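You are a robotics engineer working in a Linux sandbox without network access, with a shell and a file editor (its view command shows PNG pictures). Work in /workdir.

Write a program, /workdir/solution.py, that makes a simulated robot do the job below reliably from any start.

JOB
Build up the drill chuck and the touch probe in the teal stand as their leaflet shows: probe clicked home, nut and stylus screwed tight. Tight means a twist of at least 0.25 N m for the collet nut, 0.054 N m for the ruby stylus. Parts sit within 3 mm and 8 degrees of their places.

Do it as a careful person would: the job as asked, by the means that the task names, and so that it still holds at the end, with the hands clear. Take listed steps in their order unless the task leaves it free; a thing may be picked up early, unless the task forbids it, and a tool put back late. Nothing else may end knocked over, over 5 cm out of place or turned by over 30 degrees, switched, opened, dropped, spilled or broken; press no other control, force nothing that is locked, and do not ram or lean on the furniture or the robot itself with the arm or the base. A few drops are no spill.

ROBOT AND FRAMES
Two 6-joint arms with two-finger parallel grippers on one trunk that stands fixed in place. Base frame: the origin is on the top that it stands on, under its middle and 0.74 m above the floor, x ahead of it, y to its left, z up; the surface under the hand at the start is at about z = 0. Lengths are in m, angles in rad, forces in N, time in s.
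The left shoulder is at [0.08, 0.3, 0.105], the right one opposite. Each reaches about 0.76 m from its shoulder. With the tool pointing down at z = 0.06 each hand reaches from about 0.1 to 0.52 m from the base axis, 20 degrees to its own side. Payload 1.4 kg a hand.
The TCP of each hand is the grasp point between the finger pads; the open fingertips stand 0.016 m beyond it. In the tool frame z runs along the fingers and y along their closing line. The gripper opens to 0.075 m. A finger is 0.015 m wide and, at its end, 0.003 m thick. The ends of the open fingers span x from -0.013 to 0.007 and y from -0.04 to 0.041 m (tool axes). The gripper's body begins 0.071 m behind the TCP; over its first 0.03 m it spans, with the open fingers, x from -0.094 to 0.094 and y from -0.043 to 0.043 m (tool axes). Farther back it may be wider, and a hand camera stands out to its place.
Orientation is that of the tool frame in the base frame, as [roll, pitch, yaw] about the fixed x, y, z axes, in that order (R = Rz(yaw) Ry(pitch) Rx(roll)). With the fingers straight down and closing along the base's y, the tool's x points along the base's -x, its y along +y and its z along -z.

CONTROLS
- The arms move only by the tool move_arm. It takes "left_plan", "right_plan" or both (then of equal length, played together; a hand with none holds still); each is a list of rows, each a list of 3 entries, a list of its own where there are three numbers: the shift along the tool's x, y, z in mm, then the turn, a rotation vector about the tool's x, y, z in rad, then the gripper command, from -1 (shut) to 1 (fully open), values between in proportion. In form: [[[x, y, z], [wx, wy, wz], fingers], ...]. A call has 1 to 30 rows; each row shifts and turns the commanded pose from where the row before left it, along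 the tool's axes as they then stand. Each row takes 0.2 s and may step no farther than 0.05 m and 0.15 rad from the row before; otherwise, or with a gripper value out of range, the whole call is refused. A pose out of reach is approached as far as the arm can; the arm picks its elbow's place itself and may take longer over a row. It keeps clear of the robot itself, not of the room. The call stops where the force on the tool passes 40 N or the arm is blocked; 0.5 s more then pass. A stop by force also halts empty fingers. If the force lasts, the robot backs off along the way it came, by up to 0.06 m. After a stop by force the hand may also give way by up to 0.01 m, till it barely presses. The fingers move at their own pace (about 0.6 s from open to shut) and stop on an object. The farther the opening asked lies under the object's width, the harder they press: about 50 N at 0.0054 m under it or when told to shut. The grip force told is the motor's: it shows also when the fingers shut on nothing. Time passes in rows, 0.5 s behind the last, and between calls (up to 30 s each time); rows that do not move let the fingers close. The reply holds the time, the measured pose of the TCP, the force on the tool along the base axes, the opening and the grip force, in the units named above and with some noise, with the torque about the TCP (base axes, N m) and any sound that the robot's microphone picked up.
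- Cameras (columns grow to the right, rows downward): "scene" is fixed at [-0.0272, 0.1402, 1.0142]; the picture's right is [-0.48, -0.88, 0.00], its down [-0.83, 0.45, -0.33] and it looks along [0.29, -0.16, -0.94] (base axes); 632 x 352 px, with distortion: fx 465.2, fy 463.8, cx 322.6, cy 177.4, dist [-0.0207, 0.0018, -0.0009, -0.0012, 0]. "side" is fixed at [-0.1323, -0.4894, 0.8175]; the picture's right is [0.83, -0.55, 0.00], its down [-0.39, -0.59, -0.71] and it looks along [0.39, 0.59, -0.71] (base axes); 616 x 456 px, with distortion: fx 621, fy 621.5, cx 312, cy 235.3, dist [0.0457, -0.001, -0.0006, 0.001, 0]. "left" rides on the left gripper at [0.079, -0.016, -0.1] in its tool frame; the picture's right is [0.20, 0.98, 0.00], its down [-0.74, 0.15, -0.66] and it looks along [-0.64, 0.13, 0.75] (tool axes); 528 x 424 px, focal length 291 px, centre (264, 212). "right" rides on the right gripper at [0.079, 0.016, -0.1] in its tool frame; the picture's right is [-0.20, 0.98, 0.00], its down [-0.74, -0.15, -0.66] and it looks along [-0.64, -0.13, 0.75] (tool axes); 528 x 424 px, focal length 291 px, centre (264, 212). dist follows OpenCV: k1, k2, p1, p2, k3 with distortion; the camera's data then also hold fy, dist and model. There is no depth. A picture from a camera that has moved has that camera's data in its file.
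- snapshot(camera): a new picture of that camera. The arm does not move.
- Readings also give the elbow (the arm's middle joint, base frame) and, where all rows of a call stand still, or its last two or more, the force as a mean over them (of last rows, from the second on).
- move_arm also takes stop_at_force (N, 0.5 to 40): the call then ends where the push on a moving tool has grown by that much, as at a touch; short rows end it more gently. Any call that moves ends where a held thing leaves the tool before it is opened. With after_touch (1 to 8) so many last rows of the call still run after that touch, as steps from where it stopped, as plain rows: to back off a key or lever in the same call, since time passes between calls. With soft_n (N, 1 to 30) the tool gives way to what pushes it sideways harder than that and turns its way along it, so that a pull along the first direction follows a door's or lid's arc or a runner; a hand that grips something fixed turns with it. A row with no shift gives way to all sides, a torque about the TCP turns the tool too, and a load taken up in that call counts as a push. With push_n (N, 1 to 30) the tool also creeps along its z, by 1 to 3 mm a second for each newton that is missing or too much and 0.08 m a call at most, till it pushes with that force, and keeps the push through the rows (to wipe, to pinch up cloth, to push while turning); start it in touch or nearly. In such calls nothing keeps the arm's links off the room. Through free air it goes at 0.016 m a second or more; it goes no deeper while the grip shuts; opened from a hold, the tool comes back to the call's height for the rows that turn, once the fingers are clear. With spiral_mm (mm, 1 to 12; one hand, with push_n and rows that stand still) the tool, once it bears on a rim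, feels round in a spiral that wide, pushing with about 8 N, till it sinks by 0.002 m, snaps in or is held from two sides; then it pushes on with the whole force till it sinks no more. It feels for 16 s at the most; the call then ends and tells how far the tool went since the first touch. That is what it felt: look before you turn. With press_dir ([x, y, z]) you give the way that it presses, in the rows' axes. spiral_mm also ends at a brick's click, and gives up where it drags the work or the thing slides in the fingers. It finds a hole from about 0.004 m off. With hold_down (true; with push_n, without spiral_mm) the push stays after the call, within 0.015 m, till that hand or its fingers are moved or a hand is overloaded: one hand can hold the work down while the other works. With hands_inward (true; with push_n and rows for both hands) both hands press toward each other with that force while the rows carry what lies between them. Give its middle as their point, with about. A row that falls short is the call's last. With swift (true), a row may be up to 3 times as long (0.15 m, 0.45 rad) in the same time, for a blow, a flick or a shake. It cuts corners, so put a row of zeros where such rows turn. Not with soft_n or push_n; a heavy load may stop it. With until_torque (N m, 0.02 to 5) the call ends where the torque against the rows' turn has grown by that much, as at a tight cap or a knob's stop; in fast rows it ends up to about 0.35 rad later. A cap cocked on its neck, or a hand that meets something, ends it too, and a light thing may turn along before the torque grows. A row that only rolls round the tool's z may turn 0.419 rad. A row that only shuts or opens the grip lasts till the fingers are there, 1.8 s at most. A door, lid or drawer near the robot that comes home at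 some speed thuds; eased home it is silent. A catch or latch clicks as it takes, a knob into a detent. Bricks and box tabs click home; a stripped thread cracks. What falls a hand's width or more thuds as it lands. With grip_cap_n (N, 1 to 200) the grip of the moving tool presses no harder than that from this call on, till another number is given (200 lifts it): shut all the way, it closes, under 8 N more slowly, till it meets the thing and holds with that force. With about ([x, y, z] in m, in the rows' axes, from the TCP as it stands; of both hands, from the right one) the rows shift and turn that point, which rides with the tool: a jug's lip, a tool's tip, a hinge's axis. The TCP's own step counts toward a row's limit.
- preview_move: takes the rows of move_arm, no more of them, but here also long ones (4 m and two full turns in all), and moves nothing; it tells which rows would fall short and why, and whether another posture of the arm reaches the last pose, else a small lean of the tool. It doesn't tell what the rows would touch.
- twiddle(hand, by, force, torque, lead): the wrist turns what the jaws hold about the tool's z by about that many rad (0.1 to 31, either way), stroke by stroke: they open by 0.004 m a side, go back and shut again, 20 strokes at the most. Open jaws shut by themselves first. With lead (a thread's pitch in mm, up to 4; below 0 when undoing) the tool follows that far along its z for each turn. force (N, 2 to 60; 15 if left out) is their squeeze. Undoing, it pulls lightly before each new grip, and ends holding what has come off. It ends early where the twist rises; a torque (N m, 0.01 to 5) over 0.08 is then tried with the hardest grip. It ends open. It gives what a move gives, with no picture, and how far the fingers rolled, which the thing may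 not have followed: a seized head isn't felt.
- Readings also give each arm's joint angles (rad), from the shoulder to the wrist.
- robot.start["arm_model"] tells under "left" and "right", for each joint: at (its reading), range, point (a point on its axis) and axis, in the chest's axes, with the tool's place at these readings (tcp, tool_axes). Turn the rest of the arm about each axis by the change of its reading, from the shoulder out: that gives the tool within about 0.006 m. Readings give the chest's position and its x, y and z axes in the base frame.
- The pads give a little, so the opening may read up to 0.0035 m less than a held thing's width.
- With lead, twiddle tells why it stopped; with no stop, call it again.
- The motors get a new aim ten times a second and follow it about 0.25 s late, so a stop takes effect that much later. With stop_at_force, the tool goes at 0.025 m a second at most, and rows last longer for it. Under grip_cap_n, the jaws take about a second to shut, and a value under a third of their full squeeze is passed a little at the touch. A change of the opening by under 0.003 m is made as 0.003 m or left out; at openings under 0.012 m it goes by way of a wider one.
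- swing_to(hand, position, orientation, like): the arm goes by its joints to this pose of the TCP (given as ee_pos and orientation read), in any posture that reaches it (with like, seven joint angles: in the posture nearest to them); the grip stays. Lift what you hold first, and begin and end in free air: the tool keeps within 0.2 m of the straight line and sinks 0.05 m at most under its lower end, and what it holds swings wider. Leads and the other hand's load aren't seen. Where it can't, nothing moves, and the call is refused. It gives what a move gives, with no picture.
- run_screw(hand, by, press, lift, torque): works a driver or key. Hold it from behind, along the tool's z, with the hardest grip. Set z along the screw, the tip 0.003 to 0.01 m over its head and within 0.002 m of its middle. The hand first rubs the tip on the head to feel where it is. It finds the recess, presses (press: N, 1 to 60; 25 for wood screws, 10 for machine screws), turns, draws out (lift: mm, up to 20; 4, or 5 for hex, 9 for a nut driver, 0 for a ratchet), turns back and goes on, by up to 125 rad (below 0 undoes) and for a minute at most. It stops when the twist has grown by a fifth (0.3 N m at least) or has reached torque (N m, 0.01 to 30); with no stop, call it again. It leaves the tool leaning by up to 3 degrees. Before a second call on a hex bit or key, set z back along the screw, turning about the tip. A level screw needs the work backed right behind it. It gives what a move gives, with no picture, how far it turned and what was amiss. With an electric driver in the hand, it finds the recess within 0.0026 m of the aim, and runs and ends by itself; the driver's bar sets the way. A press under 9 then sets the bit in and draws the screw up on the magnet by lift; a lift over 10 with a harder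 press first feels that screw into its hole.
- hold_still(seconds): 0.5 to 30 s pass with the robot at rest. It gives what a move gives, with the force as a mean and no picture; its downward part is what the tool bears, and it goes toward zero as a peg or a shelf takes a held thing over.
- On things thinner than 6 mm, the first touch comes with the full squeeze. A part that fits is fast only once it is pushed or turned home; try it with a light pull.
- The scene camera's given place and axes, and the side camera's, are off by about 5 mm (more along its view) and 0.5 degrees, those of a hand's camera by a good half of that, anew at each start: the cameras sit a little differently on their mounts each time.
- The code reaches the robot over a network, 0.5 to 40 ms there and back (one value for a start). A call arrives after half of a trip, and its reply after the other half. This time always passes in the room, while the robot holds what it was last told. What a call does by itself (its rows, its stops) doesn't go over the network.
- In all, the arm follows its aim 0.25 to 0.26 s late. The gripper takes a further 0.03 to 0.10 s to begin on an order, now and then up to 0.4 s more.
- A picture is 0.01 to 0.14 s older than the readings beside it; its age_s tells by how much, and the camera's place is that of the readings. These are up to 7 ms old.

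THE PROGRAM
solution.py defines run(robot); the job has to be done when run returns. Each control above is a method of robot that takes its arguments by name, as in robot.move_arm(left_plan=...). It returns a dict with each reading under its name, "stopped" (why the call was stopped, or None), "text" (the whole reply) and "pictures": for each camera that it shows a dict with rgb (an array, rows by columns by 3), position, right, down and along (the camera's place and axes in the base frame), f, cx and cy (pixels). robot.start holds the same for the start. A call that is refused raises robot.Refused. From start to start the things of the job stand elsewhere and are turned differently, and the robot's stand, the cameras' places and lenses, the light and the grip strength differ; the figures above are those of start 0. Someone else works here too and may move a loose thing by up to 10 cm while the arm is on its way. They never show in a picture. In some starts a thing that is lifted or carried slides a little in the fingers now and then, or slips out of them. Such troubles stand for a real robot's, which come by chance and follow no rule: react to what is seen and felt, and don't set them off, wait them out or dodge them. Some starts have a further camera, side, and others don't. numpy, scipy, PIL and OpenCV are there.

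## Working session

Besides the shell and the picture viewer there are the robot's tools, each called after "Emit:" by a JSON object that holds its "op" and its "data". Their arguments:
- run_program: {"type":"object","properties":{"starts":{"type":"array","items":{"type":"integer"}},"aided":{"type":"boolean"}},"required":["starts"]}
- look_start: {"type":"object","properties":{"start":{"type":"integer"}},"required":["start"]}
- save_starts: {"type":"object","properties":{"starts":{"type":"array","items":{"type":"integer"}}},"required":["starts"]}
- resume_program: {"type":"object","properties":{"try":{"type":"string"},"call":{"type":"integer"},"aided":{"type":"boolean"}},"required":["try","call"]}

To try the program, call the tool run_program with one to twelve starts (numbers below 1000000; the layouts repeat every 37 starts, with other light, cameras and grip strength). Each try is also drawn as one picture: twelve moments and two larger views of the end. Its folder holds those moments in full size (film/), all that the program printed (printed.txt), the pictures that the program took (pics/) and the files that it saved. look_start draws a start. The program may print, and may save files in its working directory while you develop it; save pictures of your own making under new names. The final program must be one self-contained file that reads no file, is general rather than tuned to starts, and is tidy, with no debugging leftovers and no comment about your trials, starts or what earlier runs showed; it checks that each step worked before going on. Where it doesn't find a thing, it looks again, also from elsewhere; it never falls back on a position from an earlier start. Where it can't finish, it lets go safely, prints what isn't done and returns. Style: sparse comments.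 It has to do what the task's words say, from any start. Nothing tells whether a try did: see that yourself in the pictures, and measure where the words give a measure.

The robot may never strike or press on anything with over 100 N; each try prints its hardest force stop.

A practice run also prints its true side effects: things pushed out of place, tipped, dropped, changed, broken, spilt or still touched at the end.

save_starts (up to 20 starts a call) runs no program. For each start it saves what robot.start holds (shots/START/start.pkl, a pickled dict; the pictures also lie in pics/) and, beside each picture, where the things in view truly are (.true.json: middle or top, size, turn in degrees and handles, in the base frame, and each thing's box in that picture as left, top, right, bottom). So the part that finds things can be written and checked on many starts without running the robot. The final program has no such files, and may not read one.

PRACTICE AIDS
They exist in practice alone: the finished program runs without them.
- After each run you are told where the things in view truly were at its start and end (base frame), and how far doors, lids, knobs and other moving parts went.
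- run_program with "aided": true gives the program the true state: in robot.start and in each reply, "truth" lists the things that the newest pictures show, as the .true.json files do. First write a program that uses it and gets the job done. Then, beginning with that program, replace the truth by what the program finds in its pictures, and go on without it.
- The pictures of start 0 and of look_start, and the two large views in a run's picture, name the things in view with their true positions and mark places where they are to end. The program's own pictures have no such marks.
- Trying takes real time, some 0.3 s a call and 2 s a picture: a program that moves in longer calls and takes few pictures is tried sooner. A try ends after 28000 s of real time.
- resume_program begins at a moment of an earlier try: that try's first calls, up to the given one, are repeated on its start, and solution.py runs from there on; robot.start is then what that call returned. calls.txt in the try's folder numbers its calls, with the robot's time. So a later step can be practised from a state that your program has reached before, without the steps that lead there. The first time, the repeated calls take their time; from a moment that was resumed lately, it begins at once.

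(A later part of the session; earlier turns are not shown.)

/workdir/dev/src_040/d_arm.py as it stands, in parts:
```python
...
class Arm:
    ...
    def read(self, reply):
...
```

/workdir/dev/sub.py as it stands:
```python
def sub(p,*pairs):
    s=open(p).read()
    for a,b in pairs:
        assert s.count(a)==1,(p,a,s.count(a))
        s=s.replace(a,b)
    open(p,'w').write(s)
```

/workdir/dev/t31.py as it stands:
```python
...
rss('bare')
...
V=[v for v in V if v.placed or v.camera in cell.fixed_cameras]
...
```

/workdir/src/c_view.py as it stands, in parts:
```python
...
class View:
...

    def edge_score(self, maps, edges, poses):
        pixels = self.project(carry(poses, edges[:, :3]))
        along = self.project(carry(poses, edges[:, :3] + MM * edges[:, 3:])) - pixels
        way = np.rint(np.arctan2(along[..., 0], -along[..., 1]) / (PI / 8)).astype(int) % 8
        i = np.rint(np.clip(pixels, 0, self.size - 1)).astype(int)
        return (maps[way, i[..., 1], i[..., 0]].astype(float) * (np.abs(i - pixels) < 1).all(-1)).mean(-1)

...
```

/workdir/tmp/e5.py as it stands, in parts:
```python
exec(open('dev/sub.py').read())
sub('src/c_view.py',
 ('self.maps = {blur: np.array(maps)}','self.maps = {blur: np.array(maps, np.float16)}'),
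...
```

```bash
cd /workdir && cat src/f_survey.py src/g_find.py
```

```text
# ---------------------------------------------------------------- getting to know the place

RESTING = np.array([0, -0.6, 0.1, -0.3, 0, 0])
LEAFLET_LEAN, LEAFLET_STRIPS = spin(Y, PI / 6), [(-0.22, 0.22), (-0.68, -0.42)]


def find_stands(view):
    """The stands' pose in the frame that the view's pose is given in, or None."""
    stands = make_stands()
    red, green, blue = np.moveaxis(np.log(view.image + 8), -1, 0)
    places = grid(np.arange(0.1, 0.5, 0.006), np.arange(-0.5, 0.55, 0.006), [0])
    spots = np.array([(0, 0, 72), (24, 0, 72), (-24, 0, 72), (27, 25, 72), (-27, 25, 72), (27, -25, 72), (-27, -25, 72)]) * MM
    teal = np.sort(view.sample(np.minimum(green, blue) - red, view.project(places[:, None] + spots)), 1)[:, 2]
    places = places[np.argsort(-teal)[:500]]
    poses = pose(places[:, None], np.radians(np.arange(-30, 31, 2))[:, None] * Z).reshape(-1, 4, 4)
    stands.T = pose(places.mean(0))
    edges = stands.own_edges[~stands.hides(carry(stands.T, stands.own_edges[:, :3]), view.eye)]
    stands.T = poses[view.edge_score(view.edge_maps(1.2), edges[::len(edges) // 150 + 1], poses).argmax()]
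    share, count, _ = fit_solid(stands, [view], [], np.diag([0.01, 0.01, 0.004, 0.005, 0.005, 0.03]) ** 2, (3, 3, 2, 2))
    return stands.T if share > 0.75 and count > 300 else None


def find_leaflet(views, y_from, y_to):
    """A leaning leaflet, or None."""
    sheet = Solid([(0, -212, 0), (60, 212, 307)], edges=outline([(0, -211, 6), (0, 211, 6), (0, 211, 307), (0, -211, 307)], 9))
    x, y, yaw = grid(np.arange(0.09, 0.27, 0.006), np.arange(y_from, y_to, 0.008), np.radians(np.arange(-16, 17, 2))).T
    poses = pose(np.column_stack([x, y, 0 * x]), yaw[:, None] * Z) @ LEAFLET_LEAN
    sheet.T = poses[sum(view.edge_score(view.edge_maps(1.5), sheet.own_edges[::2], poses) for view in views).argmax()]
    share, count, _ = fit_solid(sheet, views, [], np.diag([0.01, 0.01, 0.002, 0.003, 0.01, 0.03]) ** 2, (3, 2, 2))
    return sheet if share * count > 35 and share > 0.6 else None


def fit_leaflets(cell, views):
    for i, strip in enumerate(LEAFLET_STRIPS, 2):
        sheet = find_leaflet([view for view in views if view.camera in cell.fixed_cameras], *strip)
        if sheet:
            fit_solid(sheet, views, [cell.stands], np.diag([0.006, 0.006, 0.001, 0.002, 0.003, 0.015]) ** 2, (9, 6, 4, 3))
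            cell.furniture[i] = sheet
        say('  leaflet', sheet and mm(sheet.T[:3, 3]))  #D


def find_place(cell):
    """Raises the hands, and finds the stands and what else must be kept clear of."""
    for arm in cell.arms:
        arm.follow(arm.rows_through([arm.q - [0, 0.3, 0, 0, 0, 0]]))
    for headings in ((0.55, -0.55), (-0.7, -0.55), (0.55, 0.7), (0.0, 0.0)):
        for arm, heading in zip(cell.arms, headings):
            arm.follow(arm.rows_through([RESTING + [heading, 0, 0, 0, 0, 0]]))
        cell.ask("hold_still", seconds=0.5)
        views = [cell.picture(name) for name in ("scene", "side") if name in cell.robot.start["pictures"]]
        found = [(view, T) for view in views for T in [find_stands(view)] if T is not None]
        if found:
            break
    else:
        raise Trouble("the teal stand was not found")
    T = found[0][1]
    cell.robot_pose = inv(frame(T[:3, 3] * [1, 1, 0], Z, T[:3, 0]))
    for view, T in found:
        view.T = inv(T) @ view.T
    views = [view for view, _ in found]
    cell.fixed_cameras = {view.camera: view.T for view in views}
    mounts = [[(15, y - 106, 0), (105, y + 106, 6)] for y in (-300, 300)]
    feet = [(60, y, 0, 70, 46, 46) for y in (-300, 300)]
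    post = Solid(mounts, [(0, 0, 0, 35, 57, 57), (0, 0, 35, 110, 42, 42), (0, 0, 110, 560, 30, 30), *feet], cell.robot_pose, dark=True)
    cell.keep_out = [Solid(cones=[(0, 0, 560, 900, 170, 170)], T=cell.robot_pose)]
    # Until a leaflet is made out, the whole strip where it may stand is kept clear.
    strips = [Solid([(0, a / MM - 210, 0), (60, b / MM + 210, 307)], T=pose([0.14, 0, 0]) @ LEAFLET_LEAN) for a, b in LEAFLET_STRIPS]
    cell.furniture = [post, Solid(BEYOND_PLATE), *strips]
    fit_leaflets(cell, views)
    return views


def rest(cell, arm):
    """Takes an arm up and out of the way."""
    away = np.sign(cell.robot_pose[1, 3] + 0.3 * arm.side + 0.06 * arm.side)
    for heading in (0.7 * away, 0.4 * away, 0, -0.4 * away):
        q = RESTING + [heading, 0, 0, 0, 0, 0]
        if np.abs(arm.q - q).max() < 0.05 or cell.clearance(arm, q) > 0.03 and cell.travel(arm, q):
            return


def survey(cell, counts):
    """Pictures from both hands that between them calibrate the arms and show the whole bench."""
    spots = grid(np.arange(-0.28, 0.18, 0.035), np.arange(-0.32, 0.35, 0.035), [0.02])
    spots = spots[np.minimum.reduce([s.distance(spots) for s in [cell.stands] + cell.furniture]) > 0.008]
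    marks = cell.stands.own_edges[::16, :3]
    shown, views = np.zeros(len(spots)), []
    for arm, count in zip(cell.arms, counts):
        for _ in range(count):
            targets = spots[np.argsort(shown + 0.3 * cell.random.random(len(spots)))[:6]] * cell.random.uniform(0, 0.8, (6, 1))
            q = np.vstack([cell.viewpoints(arm, target, 0.22, 0.42, 15, 0.4) for target in targets])
            if not len(q):
                continue
            T, J = arm.camera_slopes(q, arm.strain(q))
            learnt = np.linalg.slogdet(np.eye(6) + J @ arm.doubt @ J.swapaxes(1, 2) @ inv(PICTURE_SCATTER))[1]
            seen = np.array([cell.sight_of(arm, one, np.vstack([spots, marks])) for one in q])
            sharp = seen[:, :len(spots)] * np.minimum(1, 0.33 / norm(spots - T[:, None, :3, 3], axis=-1)) ** 2
            marked = np.minimum(seen[:, len(spots):].sum(1) / (14 if arm.sights else 24), 1) ** 2
            score = marked * (learnt + 3) + 0.08 * sharp @ 0.3 ** shown - 1.5 * np.abs(q - arm.q).max(1)
            for i in np.argsort(-score)[:5]:
                if cell.travel(arm, q[i]):
                    views.append(cell.look(arm))
                    shown += sharp[i]
                    break
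        rest(cell, arm)
        for view in views:
            if view.camera == arm.name and not view.placed:
                cell.place(arm, view)
    return [view for view in views if view.placed]


# ---------------------------------------------------------------- finding the parts

BENCH = (-0.31, -0.37), (0.2, 0.4)
PROPPED = np.radians([14, 28, 42, 56, 70, 80, 100, 110, 124, 138, 152, 166])


def cover(view, solids):
    """For each pixel, the height from which on nothing known stands before a point seen there."""
    width, height = view.size
    rays = view.rays(grid(np.arange(1, height, 3), np.arange(1, width, 3))[:, ::-1].astype(float))
    levels = np.full(len(rays), 9, np.float32)
    for level in (0.001, 0.011, 0.021, 0.04, 0.075):
        todo = np.flatnonzero((levels == 9) & (rays[:, 2] < -0.1))
        points = view.eye + rays[todo] * ((level - view.eye[2]) / rays[todo, 2:])
        free = (points[:, 0] > -0.335) & (points[:, 0] < 0.38) & (np.abs(points[:, 1]) < 0.55)
        for solid in solids:
            hidden = np.flatnonzero(free)[solid.hides(points[free], view.eye)]
            free[hidden] = False
            levels[todo[hidden]] -= solid.dark
        levels[todo[free]] = level
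    levels = cv2.resize(levels.reshape(len(range(1, height, 3)), -1), (width, height), interpolation=cv2.INTER_NEAREST)
    return np.where(view.robot_depth > 8, cv2.dilate(levels, np.ones((5, 5))), 9)


def colour_evidence(view, solids):
    """For each material, how much a pixel speaks for it rather than for the bench or a known thing; last, the cover."""
    levels = cover(view, solids)
    bare = levels < 0.005
    if bare.sum() < 500:
        return np.full((6, *levels.shape), 9, np.float16)
    tone = np.log(view.image + 6)
    red, green, blue = np.moveaxis(tone - np.median(tone[bare], 0), -1, 0)
    light, cold, greenish = (red + green + blue) / 3, blue - red, green - (red + blue) / 2
    is_blue = ramp(cold, 0.95, 1.25) * ramp(greenish, 0.2, 0.12)
    is_teal = ramp(cold, 0.6, 0.85) * ramp(greenish, 0.08, 0.16)
    is_gold = ramp(cold, -0.15, -0.35) * ramp(greenish, 0.06, 0.16)
    is_ruby = ramp(greenish, -0.15, -0.3)
    is_grey = ramp(cold, 0.15, 0.35) * ramp(cold, 1.2, 0.95) * (1 - is_ruby)
    is_dark = ramp(light, -0.2, -0.5) * np.maximum(is_grey, ramp(light, -0.9, -1.2)) * (1 - is_teal)
    is_brown = 1 - np.maximum.reduce([ramp(cold, 0.15, 0.35), is_gold, is_ruby, is_dark])
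    match = np.array([is_grey * (1 - 0.3 * is_dark) * (1 - is_teal), np.maximum(is_dark, 0.4 * is_grey), is_blue, is_gold, is_ruby])
    usual = np.where(bare, is_brown, np.maximum(is_grey * (1 - is_dark), is_teal))
    return np.concatenate([match * (1 - usual) - (1 - match) * (0.4 + 0.6 * usual), levels[None]]).astype(np.float16)


def weigh(view, evidence, material, points):
    """The evidence for the materials at these points and how far it counts, each by the view's sharpness there."""
    pixels, depth = view.project(points), view.depth(points)
    x, y = np.moveaxis(np.rint(np.clip(pixels, 0, view.size - 1)).astype(int), -1, 0)
    weight = (np.abs(pixels - view.size / 2) < view.size / 2).all(-1) * (depth > 0.04) * np.minimum(view.focal[0] / 1000 / depth, 1)
    weight *= points[..., 2] > evidence[-1, y, x] - 0.005
    return weight * evidence[material, y, x], weight


def colour_score(part, poses, views, evidence, every=1, only=None):
    total, count, beside = 0, 0.1 * len(views), np.arange(0, 48, every) % 3 == 0
    for view, maps in zip(views, evidence):
        eye = ((view.eye - poses[:, :3, 3])[:, None] @ poses[:, :3, :3])[:, 0] - part.middle * Z
        i = np.rint(np.arccos(unit(eye)[:, 2]) * 12 / PI).astype(int)
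        points = carry(poses @ spin(Z, np.arctan2(eye[:, 1], eye[:, 0])), part.spots[i, ::every])
        material = part.spot_material[i, ::every]
        votes, weights = np.array(weigh(view, maps, material, points)) * (1 if only is None else 2 * (material == only))
        share = part.area[i] / part.area.max()
        total += share * (votes[:, ~beside].mean(1) - 0.7 * np.maximum(votes[:, beside], 0).mean(1))
        count += share * weights[:, ~beside].mean(1)
    return total / count


def likely_poses(cell, part, views, evidence, around, reach, leans):
    """The poses at these leans that the pictures' colours speak for most, best first. An unusual lean needs a prop."""
    pitch, solids, poses = min(0.007, part.r.max() / 2), cell.solids(part) + cell.furniture, []
    places = grid(*(np.arange(a, b, pitch) for a, b in zip(*BENCH)), [0])
    places = places[norm(places[:, :2] - around[:2], axis=1) < reach]
    telling = [np.array([(maps[part.own] + maps[part.material].max(0)) / 2, maps[-1]]) for maps in evidence]

    def scores(guesses, every=1):
        return colour_score(part, part.at_rest(*guesses.T, lean), views, evidence, every)

    for lean in leans if len(places) else ():
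        headings = np.arange(24 if np.sin(lean) > 0.1 else 1) * PI / 12
        height = (part.r * np.sin(lean) + (part.mark - part.z) * np.cos(lean)).max()
        marks = places + (ground(places) + height)[:, None] * Z
        free = np.minimum.reduce([solid.distance(marks) for solid in solids]) > 0.4 * part.radius(part.mark)
        votes, weights = sum(np.array(weigh(view, maps, 0, marks)) for view, maps in zip(views, telling))
        marks = marks[np.argsort(-votes / (weights + 0.1 * len(views)) - 9 * free)[:300 if lean in part.rests else 80]]
        guesses = np.vstack([marks * [1, 1, 0] + heading * Z for heading in headings])
        guesses = guesses[np.argsort(-scores(guesses, 4))[:500]]
        guesses = guesses[np.argsort(-scores(guesses))]
        for _ in range(3):
            best = guesses[0]
            guesses = np.vstack([guesses[(norm(guesses[:, :2] - best[:2], axis=1) > 0.015) | (np.cos(guesses[:, 2] - best[2]) < 0.8)], best])
            for size in (1, 0.4):
                tries = np.vstack([best, best + size * cell.random.normal(size=(60, 3)) * [pitch / 2, pitch / 2, 0.12]])
                best = tries[scores(tries).argmax()]
            T = part.at_rest(*best, lean)
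            poses += [T] * bool(lean in part.rests or touches_something(cell, part, T))
    return [poses[i] for i in np.argsort(-colour_score(part, np.array(poses), views, evidence))] if poses else []


def touches_something(cell, part, T):
    return min(solid.distance(carry(T, part.skin)).min() for solid in cell.solids(part) + cell.furniture) < 0.004


def rest_doubt(T):
    turn = np.diag([0.03, 0.03, 0.06] if np.sin(tilt(T)) > 0.1 else [0.01] * 3) ** 2
    return np.block([[np.diag([0.003, 0.003, 0.001]) ** 2, 0 * turn], [0 * turn, turn]])


def locate(cell, part, views, around=np.zeros(3), reach=1.0, first=(), propped=True):
    """Looks for a part in the pictures, to begin with in the poses first. Its pose is None afterwards if they don't show it."""
    solids = cell.solids(part) + cell.furniture
    evidence = [colour_evidence(view, solids) for view in views]

    def fit(T):
        part.T = T
        share, count, _ = fit_solid(part, views, solids, rest_doubt(T), (7, 5, 3, 2, 2), part.middle)
        share *= count / (count + 2 * len(views) + 10)
        colour, own = (colour_score(part, part.T[None], views, evidence, only=only)[0] for only in (None, part.own))
        say('     fit', part.name, mm(part.T[:3, 3]), part.T[:3, 2].round(2), np.round([colour, own, share, count], 2)) if share > .5 and colour > 0 else 0  #D
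        likely = share > 0.55 and own > (0 if part.own == BLUE else -0.1) and colour > 0.02
        if part.name == "chuck":  # the shank is its twin but for a blue collar
            likely &= colour_score(cell.parts["shank"], part.T[None], views, evidence, only=BLUE)[0] < 0.15
        return (colour + share if likely else -1), part.T

    def fit_propped(T):
        part.T = T
        refit(cell, part, views, spread_in(T, 0.002, 0.0015 / norm([part.middle - part.z[0], part.r.max()]) + 0.04))
        score, T = fit(part.T)
        return score - 0.06, T

    def best_of(*results):
        return max(results, key=lambda result: result[0])

    best = best_of((-1, None), *map(fit, first))
    if best[0] < 0:
        poses = likely_poses(cell, part, views, evidence, around, reach, part.rests)[:7]
        shaken = [nudge(T, cell.random.multivariate_normal(np.zeros(6), rest_doubt(T))) for T in poses[:2] for _ in range(2)]
        best = best_of(best, *map(fit, poses + shaken))
        if propped and (best[0] < 0 or touches_something(cell, part, best[1])):
            where = (around, reach) if best[0] < 0 else (best[1][:3, 3], 0.09)
            best = best_of(best, *map(fit_propped, likely_poses(cell, part, views, evidence, *where, PROPPED)[:8]))
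    part.T = best[1] if best[0] > 0 else None


def spread_in(T, shifts, turns):
    """Doubt in a pose, from its sizes along and about the axes of the frame T."""
    R = np.kron(np.eye(2), T[:3, :3])
    return R @ np.diag(np.r_[np.broadcast_to(shifts, 3), np.broadcast_to(turns, 3)] ** 2) @ R.T


def refit(cell, part, views, spread, pivot=None):
    """Finds a part anew near where it is thought to be. Returns the share of its outline that fits."""
    solids, expected = cell.solids(part) + cell.furniture, part.T
    shift = pose((part.middle if pivot is None else pivot) * Z)
    shown = [(view, placed(inv(expected), view.edges_of(part, solids))) for view in views]
    shown = [(view, edges[::len(edges) // 80 + 1]) for view, edges in shown if len(edges) > 5]
    if not shown:
        return 0.0
    steps = cell.random.multivariate_normal(np.zeros(6), 2 * spread, 1500)
    for blur, size in ((2.5, 0.4), (1.2, 0.2), (1.2, 0.1), (1.2, 0)):
        poses = nudge(expected @ shift, steps) @ inv(shift)
        score = np.mean([view.edge_score(view.edge_maps(blur), edges, poses) for view, edges in shown], 0)
        best = steps[np.argsort(0.0006 * (steps @ inv(spread) * steps).sum(1) - score)[:25]]
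        steps = np.vstack([best, np.tile(best, (30, 1)) + size * cell.random.multivariate_normal(np.zeros(6), spread, 750)])
    results = []
    for step in [np.zeros(6), *best[:9:3]]:
        part.T = nudge(expected @ shift, step) @ inv(shift)
        share, count, _ = fit_solid(part, views, solids, spread, (4, 3, 2, 2), shift[2, 3], expected)
        results.append((share * count / (count + 5), part.T))
    share, T = max(results, key=lambda result: result[0])
    part.T = frame(T[:3, 3], T[:3, 2], expected[:3, 0])
    return share


def take_stock(cell, part, views, around=np.zeros(3), reach=1.0):
    """Finds a part in new pictures, and with it the loose ones that are not where they were."""
    fit_leaflets(cell, views)
    missing = [part]
    for other in cell.loose:
        if other is not part and other.T is not None and sum(len(v.edges_of(other, cell.solids() + cell.furniture)) for v in views) > 60:
            thought = other.T
            if refit(cell, other, views, rest_doubt(thought) / 3) < 0.45:
                missing.append(other)
            other.T = thought
    last_seen = [one.T for one in missing]
    for one in missing:
        one.T = None
    for one, T in sorted(zip(missing, last_seen), key=lambda pair: SEEK_ORDER.index(pair[0].name)):
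        if one is part:
            locate(cell, part, views, around, reach, known_places(cell, part))
        else:
            locate(cell, one, views, T[:3, 3], 0.15)
            one.T = T if one.T is None else one.T


def known_places(cell, part):
    """The part's seat, if its turn has come, and the hole in the plate that is made for it."""
    places = [pose(PLATE_HOLES[part.name])] if part.name in PLATE_HOLES else []
    if part is cell.loose[0]:
        seat = Seat(cell, part)
        places += [seat.at(height) for height in (seat.home, seat.release + 0.004)]
    return places


def search(cell, part):
    """Takes new pictures until they show a part: first of the place where it was last, then of the whole bench."""
    def from_afar():
        return [cell.picture(name, T) for name, T in cell.fixed_cameras.items()]

    around = None if part.T is None else part.T[:3, 3]
    part.T, cell.floor, views = None, 0.055, []
    say(' search', part.name, around)  #D
    try:
        if around is not None:
            spots = around * [1, 1, 0] + grid(*[np.linspace(-0.09, 0.09, 7)] * 2, [0.025])
            for arm in cell.arms:
                views += filter(None, [cell.observe(arm, spots, views, 0.22, 0.6)])
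                rest(cell, arm)
            take_stock(cell, part, views + from_afar(), around, 0.17)
        for _ in range(3):
            if part.T is None:
                views = survey(cell, (4, 4))
                take_stock(cell, part, views + from_afar())
    finally:
        cell.floor = 0
    check(cell, cell.robot.truth, [p.name for p in cell.loose])  #D
    if part.T is None:
        raise Trouble(f"the {part.name} was not found")
```

```bash
cd /workdir && cat src/j_build.py src/k_job.py; cat dev/t21.py dev/t30.py dev/t31.py dev/harness.py dev/x0.py
```

```text
# ---------------------------------------------------------------- putting a part on its seat

# Parts with a short spigot, which would topple if they were let go on the rim, and the push that seats it.
SPIGOT_PUSH = {"probe": 9, "stylus": 3}


def sight_in(cell, arm, host, views, shift, turn):
    """Measures the load, and what is to take it, in placed pictures."""
    part, rise = arm.load, 0
    if host:
        thought = host.T
        share = refit(cell, host, views, spread_in(host.T, 0.0004, 0.004))
        say('  host', round(share, 2), mm(gap(thought, host.T)))  #D
        if share < 0.5:
            host.T = thought
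        rise = host.T[2, 3] - thought[2, 3]
        host.T = pose(-rise * Z) @ host.T
    thought = part.T
    share = refit(cell, part, views, spread_in(part.T, shift, turn))
    say('  sight', len(views), round(share, 2), mm(gap(thought, part.T))); check(cell, cell.robot.truth, [part.name])  #D
    for i, v in enumerate(views): keep(v, 'sight_%s%d' % (part.name, i), cell, [part] + [host] * bool(host))  #D
    if share > 0.5:
        arm.load_pose = inv(arm.tool) @ pose(-rise * Z) @ part.T
    part.T = arm.tool @ arm.load_pose
    return share > 0.5


def push_at(arm, T, force):
    """The wrench at the TCP that pushes straight down at the place T."""
    return np.r_[-force * Z, np.cross(T[:3, 3] - arm.tool[:3, 3], -force * Z)]


def wiggle(arm, seat, force):
    """Pushes the load down while its aim spirals out and in again, so that a spigot on the rim finds the bore."""
    arm.relax()
    arm.push = push_at(arm, arm.load.T, force)
    centre = seat.at(arm.load.T[2, 3])[:3, 3] - arm.load.T[:3, 3]
    a = np.linspace(0, 6 * PI, 26)[:, None]
    arm.through(pose(centre + 0.004 * np.sin(a / 6) * (np.cos(a) * X + np.sin(a) * Y)) @ arm.tool)
    say('  wiggled', mm(arm.load.T[:3, 3] - seat.at(0)[:3, 3]), arm.force)  #D
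    arm.relax()


def draw_out(cell, arm, seat):
    """Lifts the load clear of its seat, or lets go of it if it sticks there."""
    part, aim = arm.load, arm.load.T[2, 3]
    arm.relax()
    arm.bearing = 1.0
    while part.T[2, 3] < seat.mouth + 0.004:
        aim += 0.008
        if aim > part.T[2, 3] + 0.03 or not arm.reaches(pose(0.008 * Z) @ arm.tool):
            let_go(cell, arm)
            raise Trouble(f"the {part.name} sticks in its seat")
        arm.shift(0.008 * Z, 0.03)


def insert(cell, arm):
    """Brings the load over its seat and lowers it in, while the other hand's camera watches."""
    part, watcher = arm.load, cell.other(arm)
    seat = Seat(cell, part)

    def hover(above, within):
        arm.settle(seat.at(seat.mouth + above, roll) @ inv(arm.load_pose), within)

    def sight_again(shift, turn):
        sight_in(cell, arm, seat.host, [view for view in (cell.look(arm), cell.look(watcher, 0)) if view.placed], shift, turn)

    room = seat.room(arm, inv(arm.load_pose), arm.grasp.opening)
    away = np.abs(arm.solve(seat.at(seat.mouth, ROLLS) @ inv(arm.load_pose), roughly=True) - arm.q).max(1)
    for i in np.argsort(0.0004 * np.nan_to_num(away, nan=9) - spread_out(room, 3))[:4]:
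        roll = ROLLS[i]
        if room[i] > -0.002 and cell.travel(arm, arm.solve(seat.at(seat.mouth + HOVER, roll) @ inv(arm.load_pose)), 0.7):
            break
    else:
        raise Trouble(f"there is no way to the {part.name}'s seat")
    for _ in range(4):
        hover(HOVER, 0.002)
        views = [view for view in [check_hold(cell, arm)] if view.placed]
        heights = np.r_[part.z[0] + np.array([0.002 - HOVER, 0.002, 0.02]), [part.mark] * (part.name == "stylus")]
        spots = carry(part.T, grid([-0.005, 0.005], [-0.005, 0.005], heights))
        for _ in range(2):
            views += filter(None, [cell.observe(watcher, spots, views, without=(part, seat.host))])
        if not sight_in(cell, arm, seat.host, views, 0.0025, 0.04) and not sight_in(cell, arm, seat.host, views, 0.005, 0.12):
            continue
        hover(0.006, 0.001)
        hover(0.003, 0.0005)
        sight_again(0.0008, 0.01)
        hover(0.002, 0.0004)
        st(arm, '  hover', seat.at(seat.mouth + 0.002, roll) @ inv(arm.load_pose))  #D
        lower(arm, seat.at(seat.release, roll), seat.snug, [seat.mouth, seat.snug, seat.release], 0.004 if seat.host else 0.011)
        say('  height', mm(part.T[2, 3]))  #D
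        if part.name in SPIGOT_PUSH or seat.host and part.T[2, 3] > seat.inside:
            wiggle(arm, seat, SPIGOT_PUSH.get(part.name, 3))
        if part.name in SPIGOT_PUSH:
            sight_again(0.0015, 0.025)
            say('  height', mm(part.T[:3, 3] - seat.at(0)[:3, 3]))  #D
        if seat.home - 0.002 < part.T[2, 3] < seat.inside:
            return
        draw_out(cell, arm, seat)
    raise Trouble(f"the {part.name} doesn't go in")


def standing_height(cell, part):
    """Looks how high a part stands on its seat."""
    seat, views = Seat(cell, part), []
    top = seat.at(seat.home + part.z[-1])
    spots = carry(top, grid([-1, 1], [-1, 1], [0]) * (part.r[-1] + 0.002))
    for look in range(3):
        for arm in cell.arms:
            view = cell.observe(arm, spots, views, without=(part,)) if look else cell.look(arm, 0.5 * (not views))
            views += [view] if view and view.placed else []
        fits = []
        for height in (seat.home, seat.release + 0.004):
            part.T = seat.at(height)
            fits.append((refit(cell, part, views, spread_in(part.T, [0.0006, 0.0006, 0.003], 0.015)), part.T))
        share, part.T = max(fits, key=lambda fit: fit[0])
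        say('  standing', len(views), [(round(s, 2), mm(T[2, 3])) for s, T in fits], mm(part.T[:3, 3]), mm(part.T[:2, 2])); check(cell, cell.robot.truth, [part.name])  #D
        for i, v in enumerate(views): keep(v, 'stand_%s%d' % (part.name, i), cell, [part])  #D
        if share > 0.55:
            return part.T[2, 3]
    raise Trouble(f"the {part.name} isn't on its seat")


# ---------------------------------------------------------------- turning a part on its seat

TURN_GRIPS = {"chuck": (40, 8, 31.5, 10), "shank": (29, 10, 40, 10), "nut": (11, 8, 41, 10), "stylus": (8, 12, 14, 10),
              "probe": (24, 6, 40, 10)}


class Turner:
    """Takes a part that stands on its seat between the fingers, and turns it clockwise stroke by stroke."""

    def __init__(self, cell, part):
        self.part, self.seat, options = part, Seat(cell, part), []
        self.height, self.roll = part.T[2, 3], 0.0
        for arm in cell.arms:
            for lean in np.radians([0, 10, 18, 26, 34, 42, 50]):
                grasp = Grasp(arm, TURN_GRIPS[part.name], lean)
                T = self.seat.at(self.height, ROLLS) @ grasp.hold
                poses = np.array([T, pose(-0.003 * Z) @ T, T @ pose(-0.04 * Z)])
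                free = np.tile(room_along(cell, arm, poses, grasp.opening, (part,)) > 0.0005, 2)
                spans = (np.array([np.argmin(free[i:]) for i in range(len(ROLLS))]) - 1) * (ROLLS[1] - ROLLS[0])
                grasp.hold = spin(Z, ROLLS[spans.argmax()] + spans.max() / 2) @ grasp.hold
                options.append((min(spans.max(), 2.6), grasp))
        for arm in cell.arms:
            rest(cell, arm)
        for self.span, self.grasp in sorted(options, key=lambda option: 1.5 * option[1].lean - option[0])[:6]:
            self.arm = arm = self.grasp.arm
            arm.grip(self.grasp.opening)
            if self.span > 0.4 and cell.travel(arm, arm.solve(self.at(0.0) @ pose(-0.04 * Z))):
                break
        else:
            raise Trouble(f"the hands can't get at the {part.name}")
        say('  turner', arm.name, 'lean', np.degrees(self.grasp.lean).round(), 'span', np.degrees(self.span).round())  #D
        arm.grasp = self.grasp
        cell.look(arm)
        for back in (0.02, 0.008, 0):
            arm.move(self.at(0.0) @ pose(-back * Z), 0.04)
            arm.settle(self.at(0.0) @ pose(-back * Z), 0.0012, 3)

    def at(self, roll):
        return self.seat.at(self.height, roll) @ self.grasp.hold

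    def swing(self, roll):
        self.arm.through(self.at(np.linspace(self.roll, roll, int(abs(roll - self.roll) / 0.11) + 2)[1:]))
        self.arm.settle(self.at(roll), 0.0008, 4)
        self.roll = roll

    def grip(self, squeeze, stroke):
        """Swings the open fingers back for a stroke of this size and closes them."""
        self.swing(min(stroke, self.span) / 2)
        self.arm.grip(0, grip_cap_n=squeeze)
        if not -0.004 < self.arm.opening - self.grasp.width < 0.003:
            raise Trouble(f"the fingers missed the {self.part.name}")
        self.arm.relax()

    def turn(self, angle, push=0.0, **options):
        """Turns on, as far as the span goes, and pushes down meanwhile. Returns how far, and why it stopped if it did."""
        arm, axis, start = self.arm, self.seat.at(self.height), self.arm.tool
        angle = min(angle, self.roll + self.span / 2)
        arm.push = push_at(arm, axis, push)
        aims = axis @ spin(Z, np.linspace(0, -angle, int(angle / 0.09) + 2)[1:]) @ inv(axis) @ arm.frames(arm.aim)[-1]
        q = arm.solve(aims)
        stopped = arm.follow(q[slack(q) > -0.02], **options) if slack(q[0]) > -0.02 else None
        turned = -gap(start, arm.tool)[5]
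        self.roll -= turned if stopped else angle
        return turned, stopped

    def torque(self):
        lever = self.arm.tool[:3, 3] - self.seat.at(self.height)[:3, 3]
        return self.arm.torque[2] + np.cross(lever, self.arm.force)[2]

    def strain(self, most):
        """Turns on in small steps, until the torque is that high. Returns the torques felt."""
        readings = [0]
        while len(readings) < 11 and readings[-1] < most:
            self.turn(0.04)
            readings.append(self.torque())
        for _ in range(3):
            self.seat.cell.ask("hold_still", seconds=0.5)
            readings.append(self.torque())
        say('      strain', np.round(readings, 2), mm(self.arm.opening))  #D
        return readings[1:]

    def twist(self, squeeze, most):
        """The twist that the part takes: what a short stroke needs beyond the same stroke with open fingers."""
        self.swing(0.2)
        friction = np.median(self.strain(most))
        self.grip(squeeze, 0.4)
        twist = np.convolve(self.strain(most), np.ones(4) / 4, "valid").max() - friction
        self.release()
        return twist

    def release(self):
        self.arm.relax()
        self.arm.grip(self.grasp.opening)

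    def leave(self):
        self.swing(0.0)
        back_off(self.seat.cell, self.arm)


def turn_onto_keys(cell, part):
    """Turns a holder that stands on the socket's keys until its slots drop over them."""
    turner, turned, sunk = Turner(cell, part), 0, False
    while turned < 2.2 * PI and not sunk:
        turner.grip(20, turner.span)
        start = turner.arm.tool[2, 3]
        while turner.roll > 0.02 - turner.span / 2 and not sunk:
            turned += max(turner.turn(0.45, 9)[0], 0.1)
            sunk = turner.arm.tool[2, 3] < start - 0.0065
            say('    keys', np.degrees(turned).round(), mm(turner.arm.tool[2, 3] - start), np.round(turner.torque(), 2))  #D
        turner.release()
    turner.leave()


def click_home(cell, part):
    """Pushes a part down harder and harder, until its catch is heard."""
    turner = Turner(cell, part)
    turner.grip(200, 0)
    arm = turner.arm
    for force in range(4, 35, 3):
        arm.push = push_at(arm, part.T, force)
        stopped = arm.follow([arm.aim] * 3)
        say('   press', force, mm(arm.tool[:3, 3]), arm.force, stopped, cell.heard)  #D
        if stopped or "snap" in cell.heard:
            break
    turner.release()
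    turner.leave()


# For each thread: pitch, squeeze and push of the fingers, the twist that counts as tight here, and the one not to go beyond.
THREADS = {"nut": (0.0015, 42, 2, 0.38, 0.6), "stylus": (0.0007, 22, 1, 0.08, 0.3)}
THREAD_TURNS = 3.25 * 2 * PI


def screw_tight(cell, part):
    turner, (pitch, squeeze, push, tight, most) = Turner(cell, part), THREADS[part.name]
    twist, enough = 0, max(THREAD_TURNS, part.turned) + 3 * PI
    while twist < tight and part.turned < enough:
        stroke = max(THREAD_TURNS + 0.1 - part.turned, 0.8)
        turner.grip(squeeze, stroke)
        angle, stopped = turner.turn(stroke, push, until_torque=0.7 * most)
        say('   stroke', np.degrees(part.turned + angle).round(), stopped, np.round(turner.torque(), 2), mm(turner.arm.opening), turner.arm.force)  #D
        turner.release()
        part.turned += max(angle, 0.5)
        turner.height = max(turner.seat.home, turner.height - pitch * angle / 2 / PI)
        if stopped or part.turned > THREAD_TURNS:
            twist = turner.twist(squeeze, most)
            say('   twist', twist.round(3), cell.heard); cell.picture(turner.arm.name); check(cell, cell.robot.truth, [part.name, 'probe', 'chuck'])  #D
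    turner.leave()
    if twist < tight:
        raise Trouble(f"the {part.name} doesn't get tight")


# ---------------------------------------------------------------- the job

def finish(cell, part):
    """Makes a part that stands on its seat fast there, and sees that it is home."""
    home = Seat(cell, part).home
    height = standing_height(cell, part)
    if part.name in ("chuck", "shank") and height > home + 0.004:
        turn_onto_keys(cell, part)
    elif part.name == "probe" and "snap" not in cell.heard:
        click_home(cell, part)
    elif part.name in THREADS:
        screw_tight(cell, part)
    elif height < home + 0.003:
        part.T = frame([*part.T[:2, 3], home], Z)
        return
    if standing_height(cell, part) > home + (0.0015 if part.name == "probe" and "snap" not in cell.heard else 0.003):
        raise Trouble(f"the {part.name} isn't home")
    part.T = frame([*part.T[:2, 3], home], Z)


def free_hands(cell):
    """Puts down what a hand holds, and takes the open hands out from among the things."""
    for arm in cell.arms:
        arm.push = np.zeros(6)
        if part := arm.load:
            seat = Seat(cell, part)
            if norm(part.T[:2, 3] - seat.at(0)[:2, 3]) < 0.01 and part.T[2, 3] < seat.mouth + HOVER:
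                draw_out(cell, arm, seat)
            if not put_down(cell, arm, *resting_places(cell, part)):
                lower(arm, pose(-part.T[2, 3] * Z) @ part.T, 0, [0.03])
                let_go(cell, arm)
        elif arm.grasp and cell.clearance(arm, arm.q) < 0.02:
            let_go(cell, arm)


def build_in(cell, part):
    if not Seat(cell, part).holds_part():
        arm = fetch(cell, part)
        cell.heard, part.turned = "", 0.0
        insert(cell, arm)
        let_go(cell, arm)
    finish(cell, part)


def persist(cell, step, part, attempts):
    """Tries a step until it works, and looks anew after each trouble. Returns the last trouble if it never works."""
    for attempt in range(attempts):
        cell.whim = 0.002 * attempt
        try:
            if attempt or any(arm.load for arm in cell.arms):
                free_hands(cell)
            handled, cell.handled = cell.handled, None
            if attempt and handled not in (None, part):
                search(cell, handled)
            if attempt or part.T is None:
                search(cell, part)
            return step(cell, part)
        except (Trouble, cell.robot.Refused) as trouble:
            say('TROUBLE', part.name, cell.robot.last['clock'], trouble)  #D
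            reason = trouble
    return reason


def get_to_know(cell):
    views = find_place(cell)
    for counts in ((7, 7), (3, 3)):
        views = views + survey(cell, counts)
        fit_leaflets(cell, views)
        for part in map(cell.parts.get, SEEK_ORDER):
            if part.T is None:
                locate(cell, part, views, first=known_places(cell, part), propped=False)
        if all(part.T is not None for part in cell.loose):
            break
    cell.floor = 0
    check(cell, cell.robot.truth)  #D


def run(robot):
    cell = Cell(robot)
    try:
        get_to_know(cell)
        dump(cell, 'before_rescue')  #D
        for part in cell.loose[1:]:
            if part.T is not None:
                persist(cell, rescue, part, 3)
        while cell.loose:
            say('=====', cell.loose[0].name, robot.last['clock'], len(robot.log) - 1, round(time.time() - T0)); dump(cell, 'before_' + cell.loose[0].name)  #D
            if trouble := persist(cell, build_in, cell.loose[0], 8):
                raise trouble
            cell.loose.pop(0)
    except (Trouble, robot.Refused) as trouble:
        print(f"Stopped because {trouble}. Not built in: {', '.join(part.name for part in cell.loose)}.")
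    try:
        free_hands(cell)
        for arm in cell.arms:
            rest(cell, arm)
    except (Trouble, robot.Refused) as trouble:
        print(f"The hands are not clear: {trouble}.")
exec(open('/workdir/dev/lib.py').read())
def load(run,state):
    cell,ex=restore(None,f'/workdir/runs/{run}/before_{state}.pkl')
    cell.keep_out=[Solid(cones=[(0, 0, 560, 900, 170, 170)], T=cell.robot_pose)]
    cell.furniture[0]=Solid([[(15, y - 106, 0), (105, y + 106, 6)] for y in (-300, 300)], [(0, 0, 0, 35, 57, 57), (0, 0, 35, 110, 42, 42), (0, 0, 110, 560, 30, 30), *[(60, y, 0, 70, 46, 46) for y in (-300, 300)]], cell.robot_pose, dark=True)
    return cell
def lay(part,x,y,heading,lean):
    T=part.at_rest(0,0,heading,lean);mid=carry(T,np.array([part.middle*Z]))[0];return part.at_rest(x-mid[0],y-mid[1],heading,lean)
def trial(cell,part):
    for k in range(4):
        t0=time.time();picks=ways_to_take(cell,part);print('  ',mm(carry(part.T,np.array([part.middle*Z]))[0]),'picks',len(picks),mm(most_room(picks)),sorted({(float(mm(g.along)),g.endwise) for g in picks if g.room>-.001}),round(time.time()-t0,1))
        if most_room(picks)>-.001: return
        t0=time.time();S=ranked(cell,shoves(cell,part),lambda o:o[0])
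        print('     shoves',len(S),round(time.time()-t0,1),[(round(s[0],3),s[1].name,mm(s[3])[:2]) for s in S[:3]])
        if not S: print('     STUCK');return
        print('      z',S[0][2][:3,2].round(2),'x',S[0][2][:3,0].round(2))
        part.T=pose(S[0][3]-.01*unit(S[0][3]))@part.T
if __name__=='__main__':
  for run,x,y,h in (('037_start3',.02,-.1165,-2),('037_start3',.02,-.1195,180),('037_start5',-.041,-.1145,-7),('037_start5',-.041,-.1145,173),('037_start5',0,-.101,0),('037_start3',0,-.11,180),('037_start3',-.048,0,90),('037_start3',.048,0,90),('037_start3',0,.117,0)):
    cell=load(run,'drill');p=cell.parts['drill'];p.T=lay(p,x,y,np.radians(h),PI/2);print(run,x,y,h);trial(cell,p)
  cell=load('037_start8','shank');p=cell.parts['shank']
  for h in (109,-71):
    p.T=lay(p,-.185,.0005,np.radians(h),np.radians(76));print('shank');trial(cell,p)
__name__='x';exec(open('/workdir/dev/t21.py').read())
for run,at in (('039_start25',None),('039_start27',(-.139,.1805)),('039_start27',(-.1475,.211)),('039_start27',(-.13,.23))):
  cell=load(run,'collet');p=cell.parts['collet']
  if at: p.T=pose([*at,0])
  print(run,mm(carry(inv(cell.robot_pose),p.T[None,:3,3])), mm(most_room(ways_to_take(cell,p))))
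  for drag in (False,True):
    t0=time.time();S=ranked(cell,shoves(cell,p,drag),lambda o:o[0]);print(' ',drag,len(S),round(time.time()-t0,1))
    for s in S[:3]: print('    ',round(s[0],4),s[1].name,mm(s[3]),s[2][:3,2].round(2),s[2][:3,0].round(2))
for n in ('drill','stylus'):
    cell=load('039_start27',n);t0=time.time();T,on=resting_places(cell,cell.parts[n]);print(n,len(T),(on>0).sum(),on.max(),time.time()-t0)
import resource
rss('bare')
exec(open('/workdir/dev/lib.py').read());say=lambda *a:0
rss('import')
P=[Part(n) for n in PROFILES];rss('parts')
exec(open('/workdir/dev/replay.py').read().split('\n',1)[1])
cell,V,truth=views_from('040_start43','rescue',0,58);rss('views %d'%len(V))
V=[v for v in V if v.placed or v.camera in cell.fixed_cameras]
fit_leaflets(cell,V);rss('leaflets')
for n in ('shank','nut'):
    cell.parts[n].T=None;locate(cell,cell.parts[n],V,propped=False);rss(n)
ways_to_take(cell,cell.parts['nut']);rss('ways')
resting_places(cell,cell.parts['nut']);rss('places')
shoves(cell,cell.parts['nut'],True);rss('shoves')


# ---- dev harness
import pickle, time, os, sys, traceback
np.set_printoptions(precision=4, suppress=True, linewidth=200)
LOGF = open('dev.txt', 'w')
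def say(*a):
    print(*a, file=LOGF, flush=True)
KEPT = [0]
def mm(v): return (np.asarray(v) * 1000).round(1)
class Log:
    def __init__(s, robot):
        s.r = robot; s.log = [('start', {}, robot.start)]; s.start = robot.start; s.Refused = robot.Refused; s.truth = {}; s.note(robot.start); s.n = 0
    def note(s, r):
        for t in r.get('truth') or []: s.truth[t['name']] = t
    def __getattr__(s, n):
        def f(**k):
            r = getattr(s.r, n)(**k); s.log.append((n, k, r)); s.note(r); s.last = r if 'clock' in r else s.__dict__.get('last')
            return r
        return f
    def save(s):
        out = []
        for n, k, r in s.log:
            r = dict(r); r['pictures'] = {a: dict(b) for a, b in dict(r.get('pictures', {})).items()}; out.append((n, k, r))
        pickle.dump(out, open('log.pkl', 'wb'))
def flat(o):
    if isinstance(o, (Cell,)): return ('@cell',)
    if isinstance(o, (View, Solid, Arm)): return ('@', type(o).__name__, {k: (('@part', v.name) if k == 'load' and v else ('@grasp', {a: b for a, b in v.__dict__.items() if a != 'arm'}) if k == 'grasp' and v else flat(v)) for k, v in o.__dict__.items() if k not in ('image', 'maps')})
    if isinstance(o, list): return [flat(x) for x in o]
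    if isinstance(o, dict): return {k: flat(x) for k, x in o.items()}
    return o
def unflat(o, cell):
    if isinstance(o, tuple) and len(o) and isinstance(o[0], str):
        if o[0] == '@cell': return cell
        if o[0] == '@part': return cell.parts[o[1]]
        if o[0] == '@grasp':
            x = object.__new__(Grasp); x.__dict__.update(o[1]); return x
        if o[0] == '@':
            x = object.__new__(globals()[o[1]]); x.__dict__.update({k: unflat(v, cell) for k, v in o[2].items()})
            if o[1] == 'View': x.maps = {}; x.image = cv2.GaussianBlur(x.rgb.astype(np.float32), (0, 0), 0.6)
            return x
    if isinstance(o, list): return [unflat(x, cell) for x in o]
    if isinstance(o, dict): return {k: unflat(x, cell) for k, x in o.items()}
    return o
def dump(cell, name, **extra):
    d = {k: flat(v) for k, v in cell.__dict__.items() if k != 'robot'}; d['loose'] = [('@part', p.name) for p in cell.loose]; d['handled'] = None
    pickle.dump((d, flat(extra)), open(name + '.pkl', 'wb')); say('state', name, 'clock', cell.robot.last['clock'])
def restore(robot, path):
    d, extra = pickle.load(open(path, 'rb')); cell = object.__new__(Cell); cell.robot = robot
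    cell.parts = unflat(d.pop('parts'), cell)
    for k, v in d.items(): setattr(cell, k, unflat(v, cell))
    for a in cell.arms:
        for k, v in dict(helping=False, grasp=None, command=a.aim, bearing=1., push=np.zeros(6)).items(): a.__dict__.setdefault(k, v)
    for a in cell.arms:
        if a.grasp: a.grasp.arm = a
    cell.__dict__.setdefault('whim', 0.); cell.__dict__.setdefault('handled', None)
    cell.__dict__.setdefault('loose', [cell.parts[n] for n in ORDER])
    if not cell.__dict__.get('fixed_cameras'): cell.fixed_cameras = {}
    for n, p in cell.parts.items(): p.__dict__.update({k: v for k, v in Part(n).__dict__.items() if k != 'T'})
    return cell, unflat(extra, cell)
TRUE = {'chuck': 'collet chuck', 'shank': 'probe shank', 'probe': 'touch probe', 'collet': 'gold collet', 'drill': 'twist drill', 'nut': 'collet nut', 'stylus': 'ruby stylus'}
def check(cell, truth, only=None, o=None):
    d = truth.get('twist drill')
    if not truth: return
    o = cell.__dict__.setdefault('_o', None) if o is None else o
    if o is None: o = cell._o = np.array([.257, d['centre'][1] + .2105, 0])
    for n, p in cell.parts.items():
        t = truth.get(TRUE[n])
        if t and (only is None or n in only): say('   ', n, 'true', mm(t['centre'] - o), t['tilt'], t['yaw'], 'mine-true', None if p.T is None else (mm(carry(p.T, np.array([p.middle * Z]))[0] - t['centre'] + o), round(np.degrees(tilt(p.T)))))
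def keep(view, name, cell=None, parts=()):
    im = cv2.resize((255 * (view.rgb[..., ::-1] / 255) ** .8).astype(np.uint8), None, fx=2, fy=2, interpolation=cv2.INTER_CUBIC)
    for p in parts:
        for x, y in view.project(view.edges_of(p, cell.solids())[:, :3]): cv2.circle(im, (int((2 * x + .5) * 16), int((2 * y + .5) * 16)), 12, (0, 0, 255), -1, cv2.LINE_AA, 4)
    KEPT[0] += 1; cv2.imwrite('%03d_%s.jpg' % (KEPT[0], name), im)
def resume(robot, path):
    r = Log(robot); cell, ex = restore(r, '/workdir/runs/' + path + '.pkl'); r.last = robot.start
    return r, cell, ex
def st(arm,n,T=None):
    say(n,'tcp',mm(arm.tool[:3,3]),*(() if T is None else ('miss',mm(gap(arm.tool,T)))),'lag',mm(arm.aim-arm.q),mm(gap(chain(arm.q)[-1],chain(arm.aim)[-1])[:3]),'F',arm.force.round(1),'open',mm(arm.opening))
T0=time.time()
run_=run
def run(robot):
    r=Log(robot)
    try: run_(r)
    finally:
        say('END',r.last['clock'],len(r.log)-1,round(time.time()-T0));r.save()
```

```bash
cd /workdir && python - <<'E'
exec(open('dev/sub.py').read())
sub('src/c_view.py',("""    def edge_score(self, maps, edges, poses):
        pixels""","""    def edge_score(self, maps, edges, poses):
        if len(poses) > 2000:
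            return np.concatenate([self.edge_score(maps, edges, poses[i:i + 2000]) for i in range(0, len(poses), 2000)])
        pixels"""))
E
./build.sh x0; cat dev/lib.py; time python dev/t31.py
```

```text
2259 solution.py
import sys,glob,pickle,json,time,os
for f in sorted(glob.glob('/workdir/src/[a-z]_*.py')): exec(compile(open(f).read(),f,'exec'))
np.set_printoptions(precision=4,suppress=True,linewidth=200)
LAY=pickle.load(open('/workdir/dev/layouts.pkl','rb'))
def origin(start): return np.array([.257,[t for t in LAY[start%37] if t['name']=='twist drill'][0]['centre'][1]+.2105,0])
def draw(v,pts=(),sc=2,col=(0,0,255),im=None,gamma=.8):
    if im is None: im=cv2.resize((255*(v.rgb[...,::-1]/255)**gamma).astype(np.uint8),None,fx=sc,fy=sc,interpolation=cv2.INTER_CUBIC)
    if len(pts):
        for x,y in v.project(np.asarray(pts)[:,:3]): cv2.circle(im,(int(round(((x+.5)*sc-.5)*16)),int(round(((y+.5)*sc-.5)*16))),14,col,-1,cv2.LINE_AA,4)
    return im
def mont(ims,cols,name='/workdir/tmp/m.png'):
    h=max(i.shape[0] for i in ims);w=max(i.shape[1] for i in ims)
    ims=[cv2.copyMakeBorder(i,0,h-i.shape[0],0,w-i.shape[1],cv2.BORDER_CONSTANT) for i in ims]
    while len(ims)%cols: ims.append(ims[0]*0)
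    cv2.imwrite(name,np.vstack([np.hstack(ims[r:r+cols]) for r in range(0,len(ims),cols)]))
def shot(i): return pickle.load(open(f'/workdir/shots/{i}/start.pkl','rb'))
exec(open('/workdir/dev/harness.py').read().replace("open('dev.txt', 'w')",'sys.stdout'))
bare 10 10
import 94 94
parts 100 100
views 16 253 253
leaflets 253 253
shank 374 267
nut 374 290
ways 374 290
places 374 290
shoves 374 290
real	0m29.774s
user	0m34.310s
sys	0m0.211s
```

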